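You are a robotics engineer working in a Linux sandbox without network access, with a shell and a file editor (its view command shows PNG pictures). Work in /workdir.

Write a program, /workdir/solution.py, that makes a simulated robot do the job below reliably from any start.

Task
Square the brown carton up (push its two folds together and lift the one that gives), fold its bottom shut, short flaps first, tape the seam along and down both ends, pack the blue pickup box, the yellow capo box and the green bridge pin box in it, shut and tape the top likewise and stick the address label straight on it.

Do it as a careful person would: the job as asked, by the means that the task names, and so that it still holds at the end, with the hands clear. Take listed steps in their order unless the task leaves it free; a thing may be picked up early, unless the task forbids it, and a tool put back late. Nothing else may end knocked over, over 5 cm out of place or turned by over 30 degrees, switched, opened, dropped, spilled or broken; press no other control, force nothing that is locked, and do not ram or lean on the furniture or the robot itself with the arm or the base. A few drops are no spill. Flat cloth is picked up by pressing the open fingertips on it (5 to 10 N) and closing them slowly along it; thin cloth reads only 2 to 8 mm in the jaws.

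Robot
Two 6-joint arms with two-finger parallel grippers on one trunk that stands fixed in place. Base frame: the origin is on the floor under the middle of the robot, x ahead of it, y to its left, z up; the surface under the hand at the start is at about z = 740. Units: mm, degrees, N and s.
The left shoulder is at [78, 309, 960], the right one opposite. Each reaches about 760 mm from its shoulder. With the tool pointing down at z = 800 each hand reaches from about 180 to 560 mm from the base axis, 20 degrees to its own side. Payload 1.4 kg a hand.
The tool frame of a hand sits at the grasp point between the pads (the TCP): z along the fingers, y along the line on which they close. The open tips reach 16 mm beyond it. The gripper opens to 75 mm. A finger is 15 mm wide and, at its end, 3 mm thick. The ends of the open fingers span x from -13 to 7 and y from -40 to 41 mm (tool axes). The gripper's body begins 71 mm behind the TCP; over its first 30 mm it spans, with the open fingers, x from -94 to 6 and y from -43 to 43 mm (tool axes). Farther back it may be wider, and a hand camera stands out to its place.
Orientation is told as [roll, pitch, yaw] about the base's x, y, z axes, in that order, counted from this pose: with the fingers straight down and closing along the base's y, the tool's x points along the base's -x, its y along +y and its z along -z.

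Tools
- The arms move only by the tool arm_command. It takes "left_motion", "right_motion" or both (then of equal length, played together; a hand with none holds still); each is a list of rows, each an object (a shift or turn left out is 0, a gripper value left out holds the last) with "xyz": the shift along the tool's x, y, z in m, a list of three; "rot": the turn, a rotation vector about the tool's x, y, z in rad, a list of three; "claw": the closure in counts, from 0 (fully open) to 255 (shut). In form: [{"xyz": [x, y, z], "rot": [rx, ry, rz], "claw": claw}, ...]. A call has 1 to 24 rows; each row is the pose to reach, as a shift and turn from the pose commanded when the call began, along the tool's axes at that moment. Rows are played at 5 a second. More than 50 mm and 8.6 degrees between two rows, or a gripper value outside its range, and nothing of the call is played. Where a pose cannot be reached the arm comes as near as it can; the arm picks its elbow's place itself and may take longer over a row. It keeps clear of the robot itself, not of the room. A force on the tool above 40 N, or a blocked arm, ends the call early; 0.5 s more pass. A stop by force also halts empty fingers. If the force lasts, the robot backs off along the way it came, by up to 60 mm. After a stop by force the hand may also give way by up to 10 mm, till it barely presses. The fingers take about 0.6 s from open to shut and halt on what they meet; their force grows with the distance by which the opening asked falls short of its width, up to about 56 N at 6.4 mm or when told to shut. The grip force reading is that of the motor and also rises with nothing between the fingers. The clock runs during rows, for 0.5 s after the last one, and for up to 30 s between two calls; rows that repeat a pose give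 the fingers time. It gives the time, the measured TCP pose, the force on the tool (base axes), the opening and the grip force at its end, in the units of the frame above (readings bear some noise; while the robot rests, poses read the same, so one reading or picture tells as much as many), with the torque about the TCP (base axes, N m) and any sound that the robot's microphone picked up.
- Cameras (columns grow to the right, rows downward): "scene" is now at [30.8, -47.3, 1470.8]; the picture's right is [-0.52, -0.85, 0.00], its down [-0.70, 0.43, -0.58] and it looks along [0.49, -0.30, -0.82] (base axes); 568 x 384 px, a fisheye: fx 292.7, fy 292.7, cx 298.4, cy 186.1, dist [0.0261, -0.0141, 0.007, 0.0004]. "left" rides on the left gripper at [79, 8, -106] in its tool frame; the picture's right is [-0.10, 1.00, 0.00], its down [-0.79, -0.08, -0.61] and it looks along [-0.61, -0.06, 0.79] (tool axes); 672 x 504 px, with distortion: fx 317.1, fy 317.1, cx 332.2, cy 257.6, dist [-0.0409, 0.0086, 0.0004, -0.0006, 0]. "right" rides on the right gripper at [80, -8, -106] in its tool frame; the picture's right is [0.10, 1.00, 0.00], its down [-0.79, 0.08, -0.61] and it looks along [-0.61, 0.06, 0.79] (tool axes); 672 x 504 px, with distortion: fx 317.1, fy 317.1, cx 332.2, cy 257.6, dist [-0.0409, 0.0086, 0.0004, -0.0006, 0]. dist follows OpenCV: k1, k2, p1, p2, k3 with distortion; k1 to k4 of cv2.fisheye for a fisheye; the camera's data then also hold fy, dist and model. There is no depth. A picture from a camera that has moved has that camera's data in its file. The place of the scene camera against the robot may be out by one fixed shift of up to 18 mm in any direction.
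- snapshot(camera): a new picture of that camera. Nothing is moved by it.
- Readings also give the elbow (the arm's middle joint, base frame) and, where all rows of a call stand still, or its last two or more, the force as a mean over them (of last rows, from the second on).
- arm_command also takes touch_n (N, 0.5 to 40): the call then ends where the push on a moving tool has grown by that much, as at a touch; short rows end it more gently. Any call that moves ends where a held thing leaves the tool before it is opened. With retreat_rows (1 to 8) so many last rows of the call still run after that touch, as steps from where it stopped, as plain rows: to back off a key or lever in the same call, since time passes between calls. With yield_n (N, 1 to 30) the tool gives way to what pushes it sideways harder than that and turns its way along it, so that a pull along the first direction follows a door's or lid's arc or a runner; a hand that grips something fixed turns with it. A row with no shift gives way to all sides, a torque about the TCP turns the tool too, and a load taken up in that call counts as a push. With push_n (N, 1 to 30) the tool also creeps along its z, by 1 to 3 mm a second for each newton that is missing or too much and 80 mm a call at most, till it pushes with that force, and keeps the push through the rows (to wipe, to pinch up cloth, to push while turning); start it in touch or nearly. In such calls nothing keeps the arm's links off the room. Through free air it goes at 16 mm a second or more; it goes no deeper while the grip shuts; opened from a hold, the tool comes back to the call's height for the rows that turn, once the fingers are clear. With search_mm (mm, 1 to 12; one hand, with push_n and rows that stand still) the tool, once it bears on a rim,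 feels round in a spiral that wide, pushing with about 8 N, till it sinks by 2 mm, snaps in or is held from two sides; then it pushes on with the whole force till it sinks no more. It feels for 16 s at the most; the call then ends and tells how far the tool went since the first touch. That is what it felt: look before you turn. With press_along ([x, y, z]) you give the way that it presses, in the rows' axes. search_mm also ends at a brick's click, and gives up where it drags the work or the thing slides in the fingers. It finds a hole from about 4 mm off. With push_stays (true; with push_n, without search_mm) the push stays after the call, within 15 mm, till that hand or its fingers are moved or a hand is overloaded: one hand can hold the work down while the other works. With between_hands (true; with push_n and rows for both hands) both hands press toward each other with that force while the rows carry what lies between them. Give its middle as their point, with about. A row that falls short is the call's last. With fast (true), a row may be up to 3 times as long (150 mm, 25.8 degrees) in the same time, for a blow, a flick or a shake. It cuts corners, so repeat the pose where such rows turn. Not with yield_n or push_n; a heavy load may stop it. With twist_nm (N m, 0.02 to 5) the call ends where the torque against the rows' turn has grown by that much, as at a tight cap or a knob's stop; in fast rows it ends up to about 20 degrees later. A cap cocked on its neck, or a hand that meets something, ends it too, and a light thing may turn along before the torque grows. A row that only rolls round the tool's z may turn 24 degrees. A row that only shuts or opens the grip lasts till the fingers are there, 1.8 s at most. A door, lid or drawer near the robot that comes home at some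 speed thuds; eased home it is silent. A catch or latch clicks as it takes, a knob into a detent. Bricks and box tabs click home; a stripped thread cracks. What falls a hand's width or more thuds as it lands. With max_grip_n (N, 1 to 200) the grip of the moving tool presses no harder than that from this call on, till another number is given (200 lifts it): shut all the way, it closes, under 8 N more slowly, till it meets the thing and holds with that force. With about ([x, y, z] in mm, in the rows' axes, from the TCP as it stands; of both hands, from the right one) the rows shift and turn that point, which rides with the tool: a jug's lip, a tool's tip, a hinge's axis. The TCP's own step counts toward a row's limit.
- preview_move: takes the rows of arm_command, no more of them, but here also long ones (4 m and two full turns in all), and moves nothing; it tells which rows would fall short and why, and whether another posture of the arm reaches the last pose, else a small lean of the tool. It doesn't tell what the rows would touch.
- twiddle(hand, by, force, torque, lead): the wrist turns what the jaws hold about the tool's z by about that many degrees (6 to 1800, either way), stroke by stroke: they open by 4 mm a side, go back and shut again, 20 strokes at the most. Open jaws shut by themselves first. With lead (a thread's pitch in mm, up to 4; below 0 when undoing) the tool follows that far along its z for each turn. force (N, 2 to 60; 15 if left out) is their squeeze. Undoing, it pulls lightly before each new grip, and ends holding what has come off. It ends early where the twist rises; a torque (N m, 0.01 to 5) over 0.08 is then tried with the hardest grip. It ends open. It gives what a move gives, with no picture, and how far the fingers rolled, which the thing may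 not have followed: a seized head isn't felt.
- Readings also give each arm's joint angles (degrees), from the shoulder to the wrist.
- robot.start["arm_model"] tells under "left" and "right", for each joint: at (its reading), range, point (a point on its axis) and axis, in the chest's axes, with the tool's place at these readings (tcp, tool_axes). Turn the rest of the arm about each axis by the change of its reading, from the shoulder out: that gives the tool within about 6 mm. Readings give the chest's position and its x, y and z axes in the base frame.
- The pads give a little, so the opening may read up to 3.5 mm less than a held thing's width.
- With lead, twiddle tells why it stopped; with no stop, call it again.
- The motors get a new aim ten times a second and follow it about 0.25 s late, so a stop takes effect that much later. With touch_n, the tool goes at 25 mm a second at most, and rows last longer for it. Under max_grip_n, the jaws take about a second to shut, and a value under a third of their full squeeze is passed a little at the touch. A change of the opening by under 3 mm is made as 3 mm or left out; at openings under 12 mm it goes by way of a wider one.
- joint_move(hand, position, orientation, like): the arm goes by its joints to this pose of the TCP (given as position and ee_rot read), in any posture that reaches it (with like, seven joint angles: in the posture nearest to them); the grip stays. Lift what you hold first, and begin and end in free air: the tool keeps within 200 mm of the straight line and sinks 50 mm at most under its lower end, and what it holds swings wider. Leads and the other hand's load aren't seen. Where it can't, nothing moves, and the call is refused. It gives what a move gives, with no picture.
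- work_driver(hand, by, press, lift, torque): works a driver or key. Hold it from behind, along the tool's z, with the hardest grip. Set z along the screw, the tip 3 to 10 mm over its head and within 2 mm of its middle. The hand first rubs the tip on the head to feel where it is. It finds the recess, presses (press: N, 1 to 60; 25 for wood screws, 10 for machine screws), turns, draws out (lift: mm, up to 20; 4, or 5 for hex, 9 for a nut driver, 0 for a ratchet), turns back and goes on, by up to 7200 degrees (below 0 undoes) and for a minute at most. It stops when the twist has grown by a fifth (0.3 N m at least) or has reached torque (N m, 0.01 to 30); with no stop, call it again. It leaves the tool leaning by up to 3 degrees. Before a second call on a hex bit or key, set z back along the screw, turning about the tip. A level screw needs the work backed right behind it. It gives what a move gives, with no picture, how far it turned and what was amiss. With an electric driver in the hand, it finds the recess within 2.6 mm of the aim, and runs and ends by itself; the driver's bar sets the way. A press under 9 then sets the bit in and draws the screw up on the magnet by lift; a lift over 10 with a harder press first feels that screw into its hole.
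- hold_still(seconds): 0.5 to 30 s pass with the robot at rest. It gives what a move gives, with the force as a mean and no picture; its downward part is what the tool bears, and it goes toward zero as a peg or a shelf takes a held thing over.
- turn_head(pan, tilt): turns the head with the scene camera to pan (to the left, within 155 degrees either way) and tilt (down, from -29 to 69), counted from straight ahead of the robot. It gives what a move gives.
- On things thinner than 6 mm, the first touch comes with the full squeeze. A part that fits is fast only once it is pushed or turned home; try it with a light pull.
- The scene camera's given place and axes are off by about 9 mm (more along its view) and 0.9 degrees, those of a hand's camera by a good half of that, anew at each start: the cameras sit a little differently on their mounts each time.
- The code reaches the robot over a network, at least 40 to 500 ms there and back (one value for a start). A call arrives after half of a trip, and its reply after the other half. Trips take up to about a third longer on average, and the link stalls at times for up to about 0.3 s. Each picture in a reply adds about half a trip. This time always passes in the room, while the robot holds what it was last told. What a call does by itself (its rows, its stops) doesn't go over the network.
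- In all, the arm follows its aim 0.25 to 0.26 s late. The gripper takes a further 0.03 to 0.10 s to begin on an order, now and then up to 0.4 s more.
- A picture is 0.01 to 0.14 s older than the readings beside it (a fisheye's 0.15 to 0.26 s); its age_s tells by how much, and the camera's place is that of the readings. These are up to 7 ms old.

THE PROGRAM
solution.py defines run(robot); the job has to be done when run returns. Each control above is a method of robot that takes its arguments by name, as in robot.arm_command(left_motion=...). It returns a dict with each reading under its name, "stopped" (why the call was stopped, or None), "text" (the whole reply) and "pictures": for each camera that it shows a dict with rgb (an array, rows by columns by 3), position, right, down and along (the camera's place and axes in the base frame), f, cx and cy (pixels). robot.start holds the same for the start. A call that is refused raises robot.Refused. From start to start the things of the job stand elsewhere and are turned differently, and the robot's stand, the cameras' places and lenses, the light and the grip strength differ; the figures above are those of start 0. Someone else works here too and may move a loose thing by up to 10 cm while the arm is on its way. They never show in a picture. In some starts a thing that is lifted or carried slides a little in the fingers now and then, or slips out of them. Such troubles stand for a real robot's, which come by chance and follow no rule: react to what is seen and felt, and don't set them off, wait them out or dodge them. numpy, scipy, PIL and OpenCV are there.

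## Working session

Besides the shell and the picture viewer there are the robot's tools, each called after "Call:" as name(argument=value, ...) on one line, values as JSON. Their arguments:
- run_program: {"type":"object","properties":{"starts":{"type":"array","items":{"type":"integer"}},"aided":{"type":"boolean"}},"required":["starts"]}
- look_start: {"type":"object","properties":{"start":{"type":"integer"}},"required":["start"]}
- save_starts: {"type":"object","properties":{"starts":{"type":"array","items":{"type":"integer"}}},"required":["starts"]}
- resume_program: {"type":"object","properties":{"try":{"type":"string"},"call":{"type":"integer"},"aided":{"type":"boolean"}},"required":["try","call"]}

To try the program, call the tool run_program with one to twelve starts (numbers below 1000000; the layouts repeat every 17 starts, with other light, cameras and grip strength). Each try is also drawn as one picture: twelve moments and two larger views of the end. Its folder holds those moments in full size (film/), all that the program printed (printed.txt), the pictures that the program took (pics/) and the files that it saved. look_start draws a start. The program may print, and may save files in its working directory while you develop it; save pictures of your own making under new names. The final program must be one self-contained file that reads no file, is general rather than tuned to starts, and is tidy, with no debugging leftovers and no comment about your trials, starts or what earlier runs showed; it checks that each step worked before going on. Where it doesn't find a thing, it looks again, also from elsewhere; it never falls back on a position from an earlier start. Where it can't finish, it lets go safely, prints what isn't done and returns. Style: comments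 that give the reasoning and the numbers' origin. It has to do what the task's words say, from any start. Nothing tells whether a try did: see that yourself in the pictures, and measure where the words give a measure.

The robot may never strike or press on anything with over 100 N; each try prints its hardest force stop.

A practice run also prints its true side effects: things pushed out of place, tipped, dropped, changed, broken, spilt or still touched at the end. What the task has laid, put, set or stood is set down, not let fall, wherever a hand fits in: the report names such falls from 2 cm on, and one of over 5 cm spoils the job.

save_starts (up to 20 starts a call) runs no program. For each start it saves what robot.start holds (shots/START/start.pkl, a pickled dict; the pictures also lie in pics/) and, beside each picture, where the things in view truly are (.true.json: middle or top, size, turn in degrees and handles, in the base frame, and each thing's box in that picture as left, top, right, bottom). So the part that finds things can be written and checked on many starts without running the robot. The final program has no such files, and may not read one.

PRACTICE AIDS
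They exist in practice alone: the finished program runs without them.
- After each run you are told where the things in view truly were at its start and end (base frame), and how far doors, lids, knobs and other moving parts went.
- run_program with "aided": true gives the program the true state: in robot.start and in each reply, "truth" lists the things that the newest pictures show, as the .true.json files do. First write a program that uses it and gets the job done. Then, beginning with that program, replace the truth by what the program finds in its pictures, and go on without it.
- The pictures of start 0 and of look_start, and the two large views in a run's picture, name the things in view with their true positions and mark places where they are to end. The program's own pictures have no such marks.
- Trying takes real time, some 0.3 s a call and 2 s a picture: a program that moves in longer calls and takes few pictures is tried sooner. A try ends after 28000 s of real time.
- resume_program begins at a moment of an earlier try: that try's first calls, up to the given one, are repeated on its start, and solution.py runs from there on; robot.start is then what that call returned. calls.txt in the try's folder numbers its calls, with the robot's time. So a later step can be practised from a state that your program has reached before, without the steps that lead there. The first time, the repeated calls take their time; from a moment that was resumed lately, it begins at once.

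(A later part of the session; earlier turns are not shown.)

View /workdir/tmp/m.jpg

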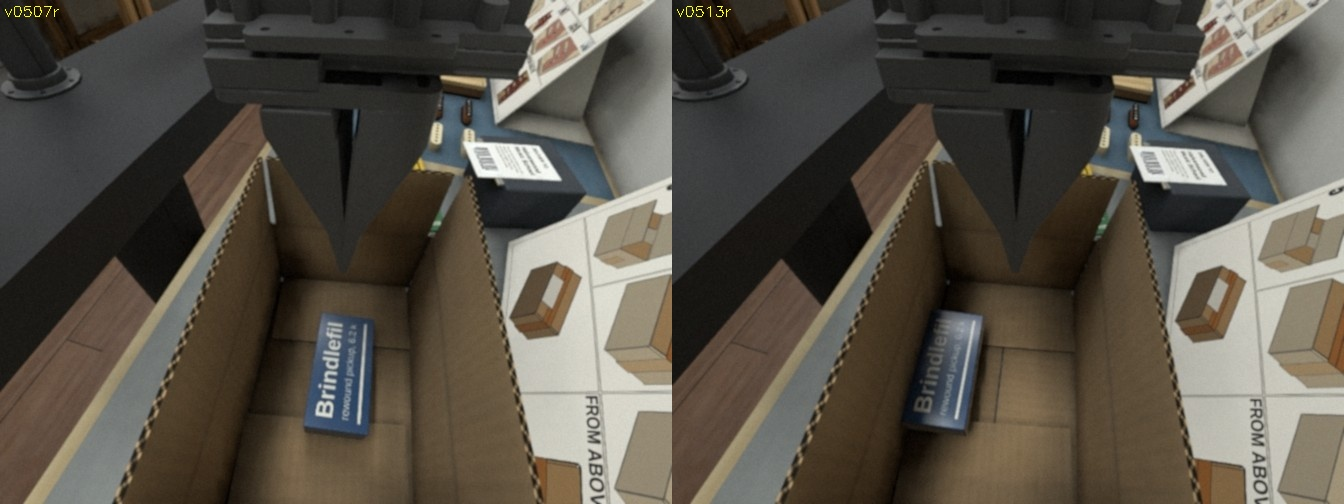

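```bash
cd /workdir && wc -l src/*.py && cat src/f_carton.py
```

```text
   374 src/a_core.py
   290 src/b_view.py
   182 src/c_plan.py
   165 src/c_sight.py
   102 src/d_carton.py
    57 src/d_gun.py
   249 src/d_things.py
   298 src/e_bench.py
   466 src/f_carton.py
   383 src/g_tape.py
   309 src/h_pack.py
   186 src/i_run.py
  3061 total


# ------------------------------------------------------ work on the carton

# Where the carton stands for each kind of work: the ys and yaws for Bench.spot. Elsewhere a wrist comes
# to its limit, or an arm too near the other one.
FOR_SHORT_FLAPS = (-180, -165, -130), (-88, -88, -86)
FOR_LONG_FLAPS = (-260, -240, -210), (-90, -88, -84)
FOR_PACKING = (-225, -225, -215), (-82, -82, -82)
FOR_TAPE = (-320, -230, -180), (-77, -60, -55)
SLANTS = (22, 15, 8, 0, -8)


def pinching(arm, flap, end, slant, along, depth, back=0):
    """The pose at which a hand holds a long flap: coming from its own side, slanted to the flap's edge."""
    inward, u = -end * flap.R[:, 1], flap.R[:, 0] * arm.side * np.sign(flap.R[1, 0])
    return Pose(flap.p - (along + 10 * back) * u + (depth - FLAP / 2 - back * (depth + 22)) * inward,
                axes(cosd(slant) * u + sind(slant) * inward, cosd(slant) * inward - sind(slant) * u))


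def by_corner(arm, carton, side, angle, force, back, slant):
    """The pose at which a hand holds an upper long flap by its corner, and presses down 64 mm inside the wall."""
    end, wall = carton.upper_end, carton.wall(side)
    pose = pinching(arm, carton.flap(side, end, angle), end, slant, LONG / 2 - 14 + 42 * back, 12)
    return pose.pushing(-force * Z, pose.p + (64 - (pose.p - wall.p) @ wall.R[:, 2]) * wall.R[:, 2])


class Folder(Bench):
    """The steps that square, turn and fold the carton."""

    @property
    def weight(self):
        """Of the carton with what is in it (N)."""
        return 1.0 + 1.3 * len(self.packed)

    def square_up(self, higher):
        """Pushes the folds together, lifts the right one, and bends it far over: a crease gives back 50 degrees.

        The flat carton lies 2 degrees off dead centre, which leaves the push a lever of 3 mm. Half a millimetre
        of that is lost for each one by which a finger misses the hinge in the middle of a fold's thickness.
        So both hands lean, and poke the hinges with one corner of a fingertip, while the fingers' heel on the
        table sets its height. As the right fold opens, its layers make a notch in which that corner stays.
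        """
        body, left, right = self.body, self.left, self.right
        level = rot_z(yaw_of(self.carton.R))
        u, flat = level[:, 0], self.carton.square < 4.5
        start, deeper = (2, 0) if flat else (min(self.carton.square, 80), 7)    # once open, it yields to any push

        def at(angle):
            """The carton on its way up; it is pushed to the right to make room for the left hand."""
            return Carton(np.r_[self.carton.p[:2], TABLE + CARD] + np.interp(angle, (88, 92), (0, 85)) * u, level, angle)

        def jaws(roll, R):
            """The opening of the right jaws that brings the upper fingertip to the height of the hinge."""
            return flat * ((CARD + WIDE * sind(2) + higher) / (sind(roll) * R[2, 2]) - 6)

        def hold(angle, force, y, roll, R):
            out, up = (np.interp(angle, (70, 88), span) for span in ((0, 4), (0, 25)))
            spot = at(angle).at(-LONG / 2 - out, y, up)
            down = np.interp(angle, (55, 70), (7, 0)) * (force > 0)     # planted on the table, it stands firm
            return poking(spot, u, R @ rpy(-np.interp(angle, (88, 92), (roll, 57)), 0, 0)).pushing(force * u - down * Z, spot)

        def lead(angle, force, y, roll, R):
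            spot = at(angle).at(LONG / 2 + WIDE * cosd(angle) + deeper, y, WIDE * sind(angle) - deeper)
            along = unit(at(angle).at(-LONG / 2, y) - spot) - np.interp(angle, (100, 150), (0, 1)) * Z
            down = np.interp(angle, (2, 4, 20, 50), (2.5, 0, 0, 2)) * (force > 0)
            tilt = rpy(np.interp(angle, (20, 60), (roll if flat else 18, 3)), 0, 0)
            spot = spot - force * u     # between them, the links give a millimetre for each newton
            return poking(spot, -u, R @ tilt, jaws(roll, R)).pushing(force * unit(along) - down * Z, spot)

        def ways(y):
            """The ease of the worse hand, and each hand's way to push, so far from the middle of the folds."""
            found = {}
            for arm, pose, stages in ((left, hold, ((46, 20, 88), (92, 6, 92))), (right, lead, ((46, 8, 46), (88, 5, 88), (92, 5, 92), (135, 8, 135)))):
                shape, options = self.shape(arm, 9 * (arm is right)), []
                # Yawed outward and pitched forward, a fingertip leads with its near corner, which is the lower one.
                for roll, pitch, yaw in itertools.product((28, 33, 38, 43), (0, 8, 16, 24), (8, 18, 28, 38)):
                    way = (y, roll, level @ rot_z(90 - arm.side * yaw) @ rot_y(-pitch))
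                    stations = [(pose(start, 0, *way).shifted(8 * arm.side * u + 25 * Z), near[2]), (pose(start, 20, *way), near[2])]
                    stations += [(pose(angle, force, *way), near[state]) for angle, force, state in stages]
                    options.append((pitch / 100 + yaw / 150 + abs(roll - 40) / 50, shape, stations, way))
                found[arm] = easiest(options)
                DEV.chose(f'push the {arm.name} fold', found[arm][0], 0)  #dev
            return min(found[left][0], found[right][0]), {arm: way for arm, (_, way) in found.items()}

        near, room, best = {a: self.around(at(a)) for a in (2, 46, 88, 92, 135)}, -np.inf, None
        for y in (0, -25, 25, -42, 42):
            if room < 0.4:
                room, best = max((room, best), ways(y), key=lambda found: found[0])
        if room < -0.5:
            raise Unreachable("no way to push the folds")

        def both(angle, force):
            return {left: hold(angle, force, *best[left]), right: lead(angle, force, *best[right])}

        def beside(up):
            return {arm: pose.shifted((5 + deeper) * arm.side * u + up * Z) for arm, pose in both(start, 0).items()}

        def push(*steps):
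            """Goes through (angle, force) steps, each but the first with the number of rows that it takes.

            Tells by how much the hands have come nearer to each other than they were meant to.
            """
            rows = [both(*row) for a, b in zip(steps, steps[1:]) for row in np.linspace(a[:2], b[:2], b[2] + 1)[1:]]
            body.play({arm: [row[arm] for row in rows] for arm in body.arms})
            ahead = sum((arm.goal.p - arm.pose.p) @ u * arm.side for arm in body.arms)
            DEV.note('   ', steps[-1], 'ahead', round(ahead, 1), *[I(arm.pose.p - arm.goal.p) for arm in body.arms], right.width)  #dev
            if ahead > 35:
                raise Trouble("a finger has slipped off its fold")
            return ahead

        self.approach(lambda: beside(25), {left: 0, right: jaws(*best[right][1:])})
        self.expected = at(92).folded(85)
        body.move(beside(4), speed=30)
        body.settle(left, right, within=2)
        body.move({left: beside(-2)[left].pushing(-5 * Z), right: beside(-2)[right].pushing(-2 * Z * flat)}, speed=15)
        DEV.note('    landed', *[(arm.pose.p - arm.goal.p - 2 * Z).round(1) for arm in body.arms], right.width)  #dev
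        if flat:
            most = min(22, *(10 * MOST_LEAD / arm.lead(pose) for arm, pose in both(2, 10).items()))     # what the softer arm can give
            # Pressed on the table, the right fingers would stick and then leap; so they skim up to their fold.
            skimming = both(2, 0)[right].shifted((right.pose.p[2] + 0.5 - both(2, 0)[right].p[2]) * Z)
            body.move({right: [skimming.shifted(out * u) for out in (5, -5)]}, speed=10)
            push((2, 3), (2, 9, 5), (2, 9, 2))
            shut = push((2, 9), (4, 10, 3), (11, 11, 5), (11, 11, 1))
            DEV.opening(self, push, most)  #dev
            push((11, 11), (13, most, 6), (14, most, 4), (22, 14, 4))
            if push((22, 14), (36, 10, 5), (36, 10, 2)) < shut - 8:     # open so far, it is 16 mm shorter
                push((36, 10), (4, 8, 10), (2, 0, 4))
                raise Trouble("the carton does not open")
            push((36, 10), (54, 6, 6), (88, 3, 12), (88, 3, 2))
        else:
            push((start, 1), (start, np.interp(start, (10, 50), (11, 5)), 5), (max(start, 54), 5, 14), (88, 3, 12), (88, 3, 2))
        body.settle(left, within=6)     # on the table, the fingertip would jam as it pushes on
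        DEV.peek(self, 88)  #dev
        push((88, 3), (92, 3, 9), (120, 4, 10), (133, 4, 7), (133, 5, 3))
        DEV.peek(self, 137)  #dev
        push((133, 5), (129, 3, 4), (92, 0, 10))
        body.move({left: left.goal.shifted(-25 * u + 15 * Z), right: right.goal.shifted(40 * u + 10 * Z)}, speed=60)

    # ---------------------------------------------------------------- turning

    def slide(self, goal):
        """Moves the carton over the table between the fingertips, low down, where they don't skew it."""
        body, sense = self.body, np.sign(turn_of(goal.R @ self.carton.R.T)[2])
        way = self.carton.way_to(goal, 12)
        near = [(carton, self.around(carton)) for carton in way[::2]]

        def press(arm, carton, gap, lean, aside, follow, spin):
            wall = carton.wall(arm.name)
            spot = wall.at(z=-CARD / 2) + wall.R[:, :2] @ (-np.round(wall.R[2, :2]) * (wall.half[:2] - 32))
            spot = spot + 32 * sense * arm.side * np.cross(Z, carton.R[:, 0])       # off the middle, to turn it
            u = rot_z(aside) @ (follow * carton.R[:, 0] + (1 - follow) * way[6].R[:, 0])
            return touching(spot, wall.R[:, 2], leaning(-arm.side * u, lean, np.cross(u, Z)) @ rot_z(spin)).shifted(-gap * wall.R[:, 2])

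        hows = {}
        for arm in body.arms:
            shape = self.shape(arm, 0)
            hows[arm] = best_of([(abs(how[0] - 32) / 60 + abs(how[1]) / 100 + (1 - how[2]) / 10 + abs(how[3]) / 200, shape,
                                  [(press(arm, carton, 0, *how), around) for carton, around in near] +
                                  [(press(arm, carton, 15, *how), around) for carton, around in (near[0], near[-1])], how)
                                 for how in itertools.product((26, 32, 40, 50, 62), (0, 15, -15, 30, -30, -45), (1, 0.5, 0), (0, 45, -45))],
                                "slide the carton")
        self.approach(lambda: {arm: press(arm, self.carton, 15, *how) for arm, how in hows.items()}, dict.fromkeys(hows, 0))
        self.expected = goal = self.carton.set_down(goal.middle, goal.R)
        way = self.carton.way_to(goal, 8 + int(off_place(self.carton, goal) / 12))
        body.move({arm: press(arm, way[0], -5, *how) for arm, how in hows.items()}, speed=30)
        body.play({arm: [press(arm, carton, -5, *how).pushing(1.5 * self.weight * carton.wall(arm.name).R[:, 2])
                         for carton in way[:1] * 2 + way + way[-1:]] for arm, how in hows.items()})
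        body.move({arm: press(arm, goal, 15, *how) for arm, how in hows.items()}, speed=40)

    def nudge(self, goal):
        """Pushes the carton toward the goal with one fingertip. Its weight rests about 85 mm from its middle, so a push beside that turns it."""
        def spot_on(carton, side, along, up):
            wall = carton.wall(side)
            level = unit(np.cross(Z, wall.R[:, 2]))
            return wall.at(z=-CARD / 2) + sum(t * (abs(u @ wall.R) @ wall.half - 18) * u for t, u in ((along, level), (up, Z))), wall.R[:, 2]

        def pushed(by, *where):
            """The carton at five stages of a push that is so long."""
            way = [self.carton]
            for _ in range(4):
                spot, inward = spot_on(way[-1], *where)
                lever = np.cross(spot - way[-1].middle, inward)[2] / 85
                step = by / 4 / (1 + lever ** 2)
                way.append(way[-1].set_down(way[-1].middle + step * inward, rot_z(np.degrees(step * lever / 85)) @ way[-1].R))
            return way

        def press(carton, gap, where, heading, lean, spin):
            spot, inward = spot_on(carton, *where)
            toward = rot_z(heading) @ spot_on(self.carton, *where)[1]
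            return touching(spot, inward, leaning(toward, lean, toward) @ rot_z(spin)).shifted(-gap * inward)

        options, things = [], self.things()
        shapes = {arm: self.shape(arm, 0) for arm in self.body.arms}
        for by, *where in itertools.product((15, 35, 70), Carton.SIDES, (-1, -0.5, 0, 0.5, 1), (-1, 0)):
            way = pushed(by, *where) if abs(self.carton.wall(where[0]).R[2, 2]) < 0.5 else [self.carton]
            gain = sum(sign * (np.linalg.norm(carton.middle - goal.middle) + 2 * abs(yaw_of(carton.R) - yaw_of(goal.R)))
                       for sign, carton in ((1, way[0]), (-1, way[-1])))
            if gain > 5 + by / 12 and room_between(way[-1].blocks(), things) > min(5, room_between(way[0].blocks(), things)):
                near = [(carton, gap, self.around(carton)) for carton, gap in ((way[0], 15), (way[-1], 0))]
                for how in itertools.product(range(-100, 101, 20), (25, 40, 55, 70), (0, 90, -90, 180)):
                    stations = [(press(carton, gap, where, *how), around) for carton, gap, around in near]
                    options += [(2 - gain / 50 + abs(how[0]) / 200 + abs(how[2]) / 600, shape, stations, (arm, by, where, how))
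                                for arm, shape in shapes.items()]
        arm, by, where, how = best_of(options, "move the carton")
        self.approach(lambda: {arm: press(self.carton, 15, where, *how)}, {arm: 0})
        way = pushed(by, *where)
        self.expected = way[-1]
        self.body.move({arm: [press(carton, 0, where, *how) for carton in way] + [press(way[-1], 15, where, *how)]}, speed=30)

    def mid_table(self, carton):
        return self.spot(carton, *(FOR_PACKING if self.taped else FOR_SHORT_FLAPS))

    def place(self, goal):
        try:
            self.slide(goal)
        except Unreachable:
            self.nudge(goal)

    def stand_up(self, roll, reluctance):
        """Takes the lying carton by its upper flap on the robot's side, and rolls it over until that end is up.

        The hand starts 25 degrees ahead, which the flap's crease gives, so the wrist has that much less to turn.
        Where another place is better for that by more than the reluctance, the carton is only slid there.
        As a slide ends up to 12 mm short, the hand is to have that much more room behind it.
        """
        body, arm = self.body, self.left
        key = ("front", 1) if roll == UPRIGHT else ("back", -1)
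        goal = self.mid_table(self.carton.placed(0, 0, 0, roll))
        bends = np.interp(range(25), (0, 16, 24), (25, 25, 0))

        def grasp(carton, bend, back, slant, along):
            flap, u = carton.flap(*key, -bend), carton.R[:, 0]
            inward = -key[1] * flap.R[:, 1]
< truncated lines 249-263 >
... max(0, 10 - min(room_between(carton.blocks(), things) for carton in way)) / 8
            for how in itertools.product((22, 30, 40, 50), (0, -20, -40)):
                stations = [(entry(first, back, *how), near[0]) for back in (1 + 0.3 * slid, 0)] + [(grasp(goal, 0, 1, *how), near[-1])]
                stations += [(grasp(carton, bend, 0, *how), around) for carton, bend, around in zip(way, bends[::4], near)]
                options.append((cost + abs(how[1] + 20) / 150 + abs(how[0] - 30) / 60, shape, stations, (first, *how)))
        while True:
            first, *how = best_of(options, "stand the carton up")
            if first is self.carton:
                break
            try:
                return self.slide(first)
            except Unreachable:
                options = [option for option in options if option[-1][0] is not first]
        self.approach(lambda: {arm: entry(self.carton, 1, *how)}, {arm: 40})
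        body.move({arm: entry(self.carton, 0, *how)}, speed=50)
        body.move({arm: grasp(self.carton, bends[0], 0, *how)}, speed=30, widths={arm: 0})
        self.seize(arm, "flap", 1.2, 6)
        self.expected = goal = self.carton.set_down(goal.middle, goal.R)
        body.play({arm: [grasp(carton, bend, 0, *how).pushing(0.6 * Z) for carton, bend in zip(self.carton.way_to(goal, 24), bends)]})
        body.move({arm: [grasp(goal, 0, 0, *how)] * 3})
        body.grip({arm: 24})
        body.move({arm: grasp(goal, 0, 1, *how)}, speed=60)

    def tip_over(self, toward, least):
        """Turns the carton a quarter about its length, on the shortest way toward the given roll.

        The fingertips squeeze its ends off its middle of mass, on the side that is to come up, so it swings
        round by its own weight as they lift it. Meanwhile they creep up the walls by some 15 mm; they start
        twice as far from the corner. A harder squeeze would make the soft arms dodge sideways.
        """
        body, force = self.body, 5.0
        roll = self.carton.roll + (90 if (toward - self.carton.roll) % 360 == 90 else -90)
        # Lying, it is wanted 45 cm off: then the left hand gets at its near flap without touching the trunk.
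        goal = self.spot(self.carton.placed(0, 0, 0, toward), *FOR_PACKING, lambda there: (roll != toward) * max(0, 450 - there.middle[0]) / 60)
        yaw = yaw_of(goal.R) if roll % 180 else (yaw_of(goal.R) + yaw_of(self.carton.R)) / 2
        goal = self.carton.placed(*goal.middle[:2], yaw, roll)
        pivot = 46 * goal.R[2, 1:] - self.carton.R[2, 1:] * [3, 8]
        near = [(carton, self.around(carton)) for carton in self.carton.way_to(goal, 3)]

        def press(arm, carton, gap, lean, aside, spin):
            inward = -arm.side * carton.R[:, 0]
            spot = carton.middle + carton.R @ [arm.side * (LONG / 2 + CARD), *pivot]
            R = leaning(rot_z(aside) @ inward, lean, np.cross(carton.R[:, 0], Z)) @ rot_z(spin)
            return touching(spot, inward, R).shifted(-gap * inward)

        hows = {}
        for arm in body.arms:
            shape = self.shape(arm, 0)
            hows[arm] = best_of([(abs(how[0] - 45) / 60 + abs(abs(how[1]) - 15) / 100 + abs(how[2]) / 300, shape,
                                  [(press(arm, carton, 0, *how), around) for carton, around in near] +
                                  [(press(arm, carton, 15, *how), around) for carton, around in (near[0], near[-1])], how)
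                                 for how in itertools.product((32, 40, 50, 60), (0, 15, -15, 30, -30, -40, -50), (0, 30, -30))],
                                "turn the carton", least)
        self.approach(lambda: {arm: press(arm, self.carton, 15, *how) for arm, how in hows.items()}, dict.fromkeys(hows, 0))
        self.expected, first = goal, self.carton
        steps = [(first, 0, newtons) for newtons in np.linspace(0, force, 5)]
        steps += [(carton, lift, force) for carton, lift in zip(first.way_to(goal, 24), np.interp(range(25), (0, 9, 16, 24), (0, 14, 14, 0)))]
        steps += [(goal, -3, newtons) for newtons in np.linspace(force, 0, 6)]
        body.move({arm: press(arm, first, -2, *how) for arm, how in hows.items()}, speed=30)
        body.play({arm: [press(arm, carton, -2, *how).shifted(lift * Z).pushing(-newtons * arm.side * carton.R[:, 0] + lift / 28 * Z)
                         for carton, lift, newtons in steps] for arm, how in hows.items()})
        body.move({arm: press(arm, goal, 15, *how) for arm, how in hows.items()}, speed=40)

    # ---------------------------------------------------------------- folding

    def drag(self, arm, grasp, goal):
        """Moves the carton to the goal by a flap. grasp gives the hand's pose for any place of the carton."""
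        goal = self.carton.set_down(goal.middle, goal.R)
        if off_place(self.carton, goal) > 12:
            self.expected = goal
            lift = self.weight / 3 * Z      # lightened, it drags less on the soft arm
            self.body.move({arm: [grasp(carton).pushing(lift) for carton in self.carton.way_to(goal, 4)] + [grasp(goal)]}, speed=40, spin=15)
            self.body.settle(arm, within=4)
            self.carton = goal

    def fold_short(self, arm):
        """Folds the short flap on this arm's side, while the other hand holds the near long flap.

        As long as the carton is a mere tube, a push anywhere but right beside the held wall would shear it.
        """
        body, other, end, held = self.body, self.other(arm), self.carton.upper_end, self.carton.near_side
        key, shape, holder = (held, end), self.shape(arm, 0), self.shape(other, 30)
        goal = self.spot(self.carton, *FOR_SHORT_FLAPS)
        later = self.spot_for_long_flaps(self.carton) if arm is self.left else goal

        def grasp(carton, hold, back=0):
            return pinching(other, carton.flap(*key), end, *hold, 18, back)

        def bent(carton, angle):
            return carton.folded(np.interp(angle, (0, 25), (carton.square, 89)), held).bent({(arm.name, end): angle})

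        def on_flap(carton, angle, force, lean, pitch, spin):
            inward, near = -arm.side * carton.R[:, 0], -carton.wall(held).R[:, 2]
            flap, late = bent(carton, angle).flap(arm.name, end), np.interp(angle, (55, 100), (0, 1))
            lean = np.interp(angle, (100, 135), (lean, min(0.7 * lean, 25)))
            R = axes(np.tan(np.radians([lean, pitch])) @ [inward, -near] - Z, near) @ rot_z(-late * spin * arm.side)
            beside = max((35 if self.taped else 11) + np.tan(np.radians(pitch)) * (FLAP + 4 - 62 * cosd(angle)),
                         np.interp(angle + 12 * arm.side, (45, 100, 120, 150), (0, 90, 90, 65)))
            spot = flap.at(x=np.sign(flap.R[:, 0] @ near) * (WIDE / 2 - beside), y=end * (62 - FLAP / 2), z=-CARD / 2)
            return touching(spot, flap.R[:, 2], R).pushing(force * flap.R[:, 2], spot)

        def pushes(carton, holds):
            """The options for the pushing hand, with each of these (cost, hold) of the other one."""
            angles = (-18, 15, 45, 70, 90, 115, 135, 147)
            ways = {how: [on_flap(carton, a, 5 * (a > 0), *how) for a in angles]
                    for how in itertools.product((5, 15, 25, 35, 44), (0, 4, 8, 12, 18, 24), (90, 70, 110))}
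            for cost, hold in holds:
                near = [self.around(bent(carton, max(a, 0)), other=(self.shape(other, 3), grasp(carton, hold))) for a in angles]
                for how, way in ways.items():
                    yield cost + abs(how[0] - 15) / 80 + how[1] / 30 + abs(how[2] - 90) / 200, shape, list(zip(way, near)), (hold, how)

        def push(poses):
            body.play({arm: poses, other: [holding.pushing(-pose.force * [1, 1, 0], pose.p) for pose in poses]})
            DEV.watched(self, 'push', arm)  #dev

        places, holds = [(carton, self.around(carton, [key])) for carton in (self.carton, goal, later)], []
        for hold in itertools.product((22, 30, 38, 45, 55, 65, 72, 80, 90), (50, 70, 88, 97)):
            found = ease(holder, [(grasp(carton, hold, back), around) for carton, around in places for back in (0, 1)], 0)
            if found > 0:
                holds.append((0.6 * (1 - found) + abs(hold[0] - 45) / 100 + abs((70 if arm is self.right else 88) - hold[1]) / 60, hold))
        hold, _ = best_of(pushes(goal, sorted(holds)[:5]), "fold a short flap")
        self.approach(lambda: {other: grasp(self.carton, hold, 1)}, {other: 34})
        body.move({other: grasp(self.carton, hold)}, speed=60)
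        self.seize(other, "flap", 1.2, 6)
        self.drag(other, lambda carton: grasp(carton, hold), goal)
        holding, start = other.goal, self.carton.flaps[arm.name, end]
        _, how = best_of(pushes(self.carton, [(0, hold)]), "fold a short flap", -1)
        self.approach(lambda: {arm: on_flap(self.carton, start - 18, 0, *how)}, {arm: 0}, lambda views: self.recheck_carton(views, False))
        carton, self.expected = self.carton, bent(self.carton, 85)
        push([on_flap(carton, a, np.interp(a - start, (0, 35), (1, 5.5)), *how) for a in np.arange(start - 14, 86, 4.5)])
        # The flap's corners catch on the rim unless the carton is square within 3 degrees. So the finger
        # lets up, which frees it of its friction, and rocks the carton through square as it comes down again.
        squaring = -unit(arm.side * carton.R[:, 2] + (1 if held == "front" else -1) * carton.R[:, 0])
        for bias in (0, 2, -2, 3):
            push([on_flap(carton, a, np.interp(a, (60, 85), (0.5, 4)), *how) for a in (80, 70, 62, 62, 70, 80, 88)])
            push([on_flap(carton, a, 4, *how).pushing((bias + n) * squaring)
                  for a, n in zip(range(91, 120, 3), (1, 2, 2, 0, -2, -2, 0, 2, 1, 0))])
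            DEV.note('      depth', round(arm.pose.p[2] - on_flap(carton, 90, 0, *how).p[2]))  #dev
            if arm.pose.p[2] < on_flap(carton, 106, 0, *how).p[2]:
                push([on_flap(carton, a, 5, *how) for a in (*range(120, 150, 5), 148, 148)])
                break
        push([on_flap(carton, a, np.interp(a, (80, 145), (0, 4)), *how) for a in (135, 120, 110, 100, 90, 80, 70)[bias != 0:]])
        body.move({arm: arm.goal.shifted(30 * Z)})
        self.carton = self.expected
        if arm is self.left:
            self.travel({arm: lookout(arm)}, exact=False)
            self.drag(other, lambda carton: grasp(carton, hold), later)
        body.grip({other: 30})
        body.move({other: grasp(self.carton, hold, 1)}, speed=60)

    def crease(self, side):
        """Squeezes a folded short flap against its wall, so that it stays down by itself.

        A crease keeps about half of its greatest bend. The jaws stand astride the wall, so the carton
        feels no push.
        """
        body, arm, end = self.body, self.right, self.carton.upper_end
        key = (side, end)

        def astride(depth, gap, width, lean, across):
            wall = self.carton.wall(side)
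            far, hinge = wall.R[:, 0] * np.sign(wall.R[0, 0]), self.carton.flap(*key, 0).at(y=-end * FLAP / 2)
            return tip_at(hinge + across * far - depth * Z + (width / 2 - CARD / 2 - gap) * wall.R[:, 2], leaning(far, lean, -far))

        shape, around = self.shape(arm, 52), self.around(without=[key])
        how = best_of([(how[0] / 100 + abs(how[1]) / 200, shape,
                        [(astride(depth, 5, 52, *how), around) for depth in (-50, 30)] + [(astride(30, 0, 10, *how), around)], how)
                       for how in itertools.product((0, 8, 16, 24), range(-30, 31, 10))], "crease a flap")
        self.approach(lambda: {arm: astride(-50, 6, 52, *how)}, {arm: 52})
        self.expected = self.carton.bent({key: 92})
        body.move({arm: [astride(depth, 6, 52, *how).pushing(-force * Z) for depth, force in ((-25, 0), (0, 7), (15, 7), (30, 6))]}, speed=35)
        DEV.watched(self, 'astride', arm)  #dev
        if arm.pose.p[2] > arm.goal.p[2] + 20:
            raise Trouble("the fingers don't get down astride the wall")
        for width, force in ((36, 4), (14, 3)):
            body.move({arm: astride(30, 0, width, *how).pushing(-force * Z)}, speed=20, widths={arm: width})
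        body.move({arm: astride(30, 6, 52, *how).pushing(-2 * Z)}, speed=40, widths={arm: 52})
        body.move({arm: astride(-40, 6, 52, *how)}, speed=60)

    def spot_for_long_flaps(self, carton, without=()):
        shape, fixed = self.shape(self.left, 30), Obstacles(self.things(["gun", *BOXES]))

        def hardship(carton):
            return 1 - min(max(ease(shape, [(by_corner(self.left, carton, side, *step, slant), fixed)
                                            for step in ((88, 8, 0), (52, 0, 1), (0, 0, 1))], -1) for slant in SLANTS)
                           for side in ("front", "back"))
        return self.spot(carton, *FOR_LONG_FLAPS, hardship, without)

    def fold_long(self, side):
        """Takes a long flap by its left corner and rolls it down. By the second one, it drags the carton to where it is taped.

        The crease yields at 0.5 N m, which would tip the carton over. Pressed down with 8 N, 6 cm
        inside the wall, the carton stands firm, and the table takes all of the load.
        """
        body, arm, end = self.body, self.left, self.carton.upper_end
        key, goal = (side, end), self.spot_for_tape(self.carton) if side == self.carton.near_side else self.carton

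        def grasp(carton, *how):
            return by_corner(arm, carton, side, *how)

        shape, before, after = self.shape(arm, 30), self.around(without=[key]), self.around(goal, [key])
        slant = best_of([(abs(slant - 22) / 120, shape,
                          [(grasp(self.carton, *step, slant), before) for step in ((None, 0, 1), (None, 0, 0), (35, 8, 0), (55, 8, 0))] +
                          [(grasp(self.carton, 88, 8, 0, slant), Obstacles([]))] + [(grasp(goal, 50, 0, back, slant), after) for back in (0, 1)],
                          slant) for slant in SLANTS], "hold a long flap")
        self.approach(lambda: {arm: grasp(self.carton, None, 0, 1, slant)}, {arm: 34})
        body.move({arm: grasp(self.carton, None, 0, 0, slant)}, speed=50)
        self.seize(arm, "flap", 1.2, 6)
        first = self.carton.flaps[key]
        self.carton = self.carton.bent({key: 48})
        most = min(8, 4 * (MOST_LEAD - 10) / arm.lead(grasp(self.carton, 88, 4, 0, slant)))     # the flap stays a little higher than told
        body.play({arm: [grasp(self.carton, a, min(most, 1 + (a - first) / 4), 0, slant) for a in (*np.arange(first + 5, 87, 5), 88, 88, 88)]})
        DEV.watched(self, 'rolled', arm)  #dev
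        body.play({arm: [grasp(self.carton, a, np.clip((a - 54) / 4, 0, most), 0, slant) for a in (*range(80, 54, -5), 52, 52)]})
        if side == self.carton.near_side:
            self.drag(arm, lambda carton: grasp(carton, 52, 0, 0, slant), goal)
        body.grip({arm: 30})
        body.move({arm: grasp(self.carton, 50, 0, 1, slant)}, speed=60)
```

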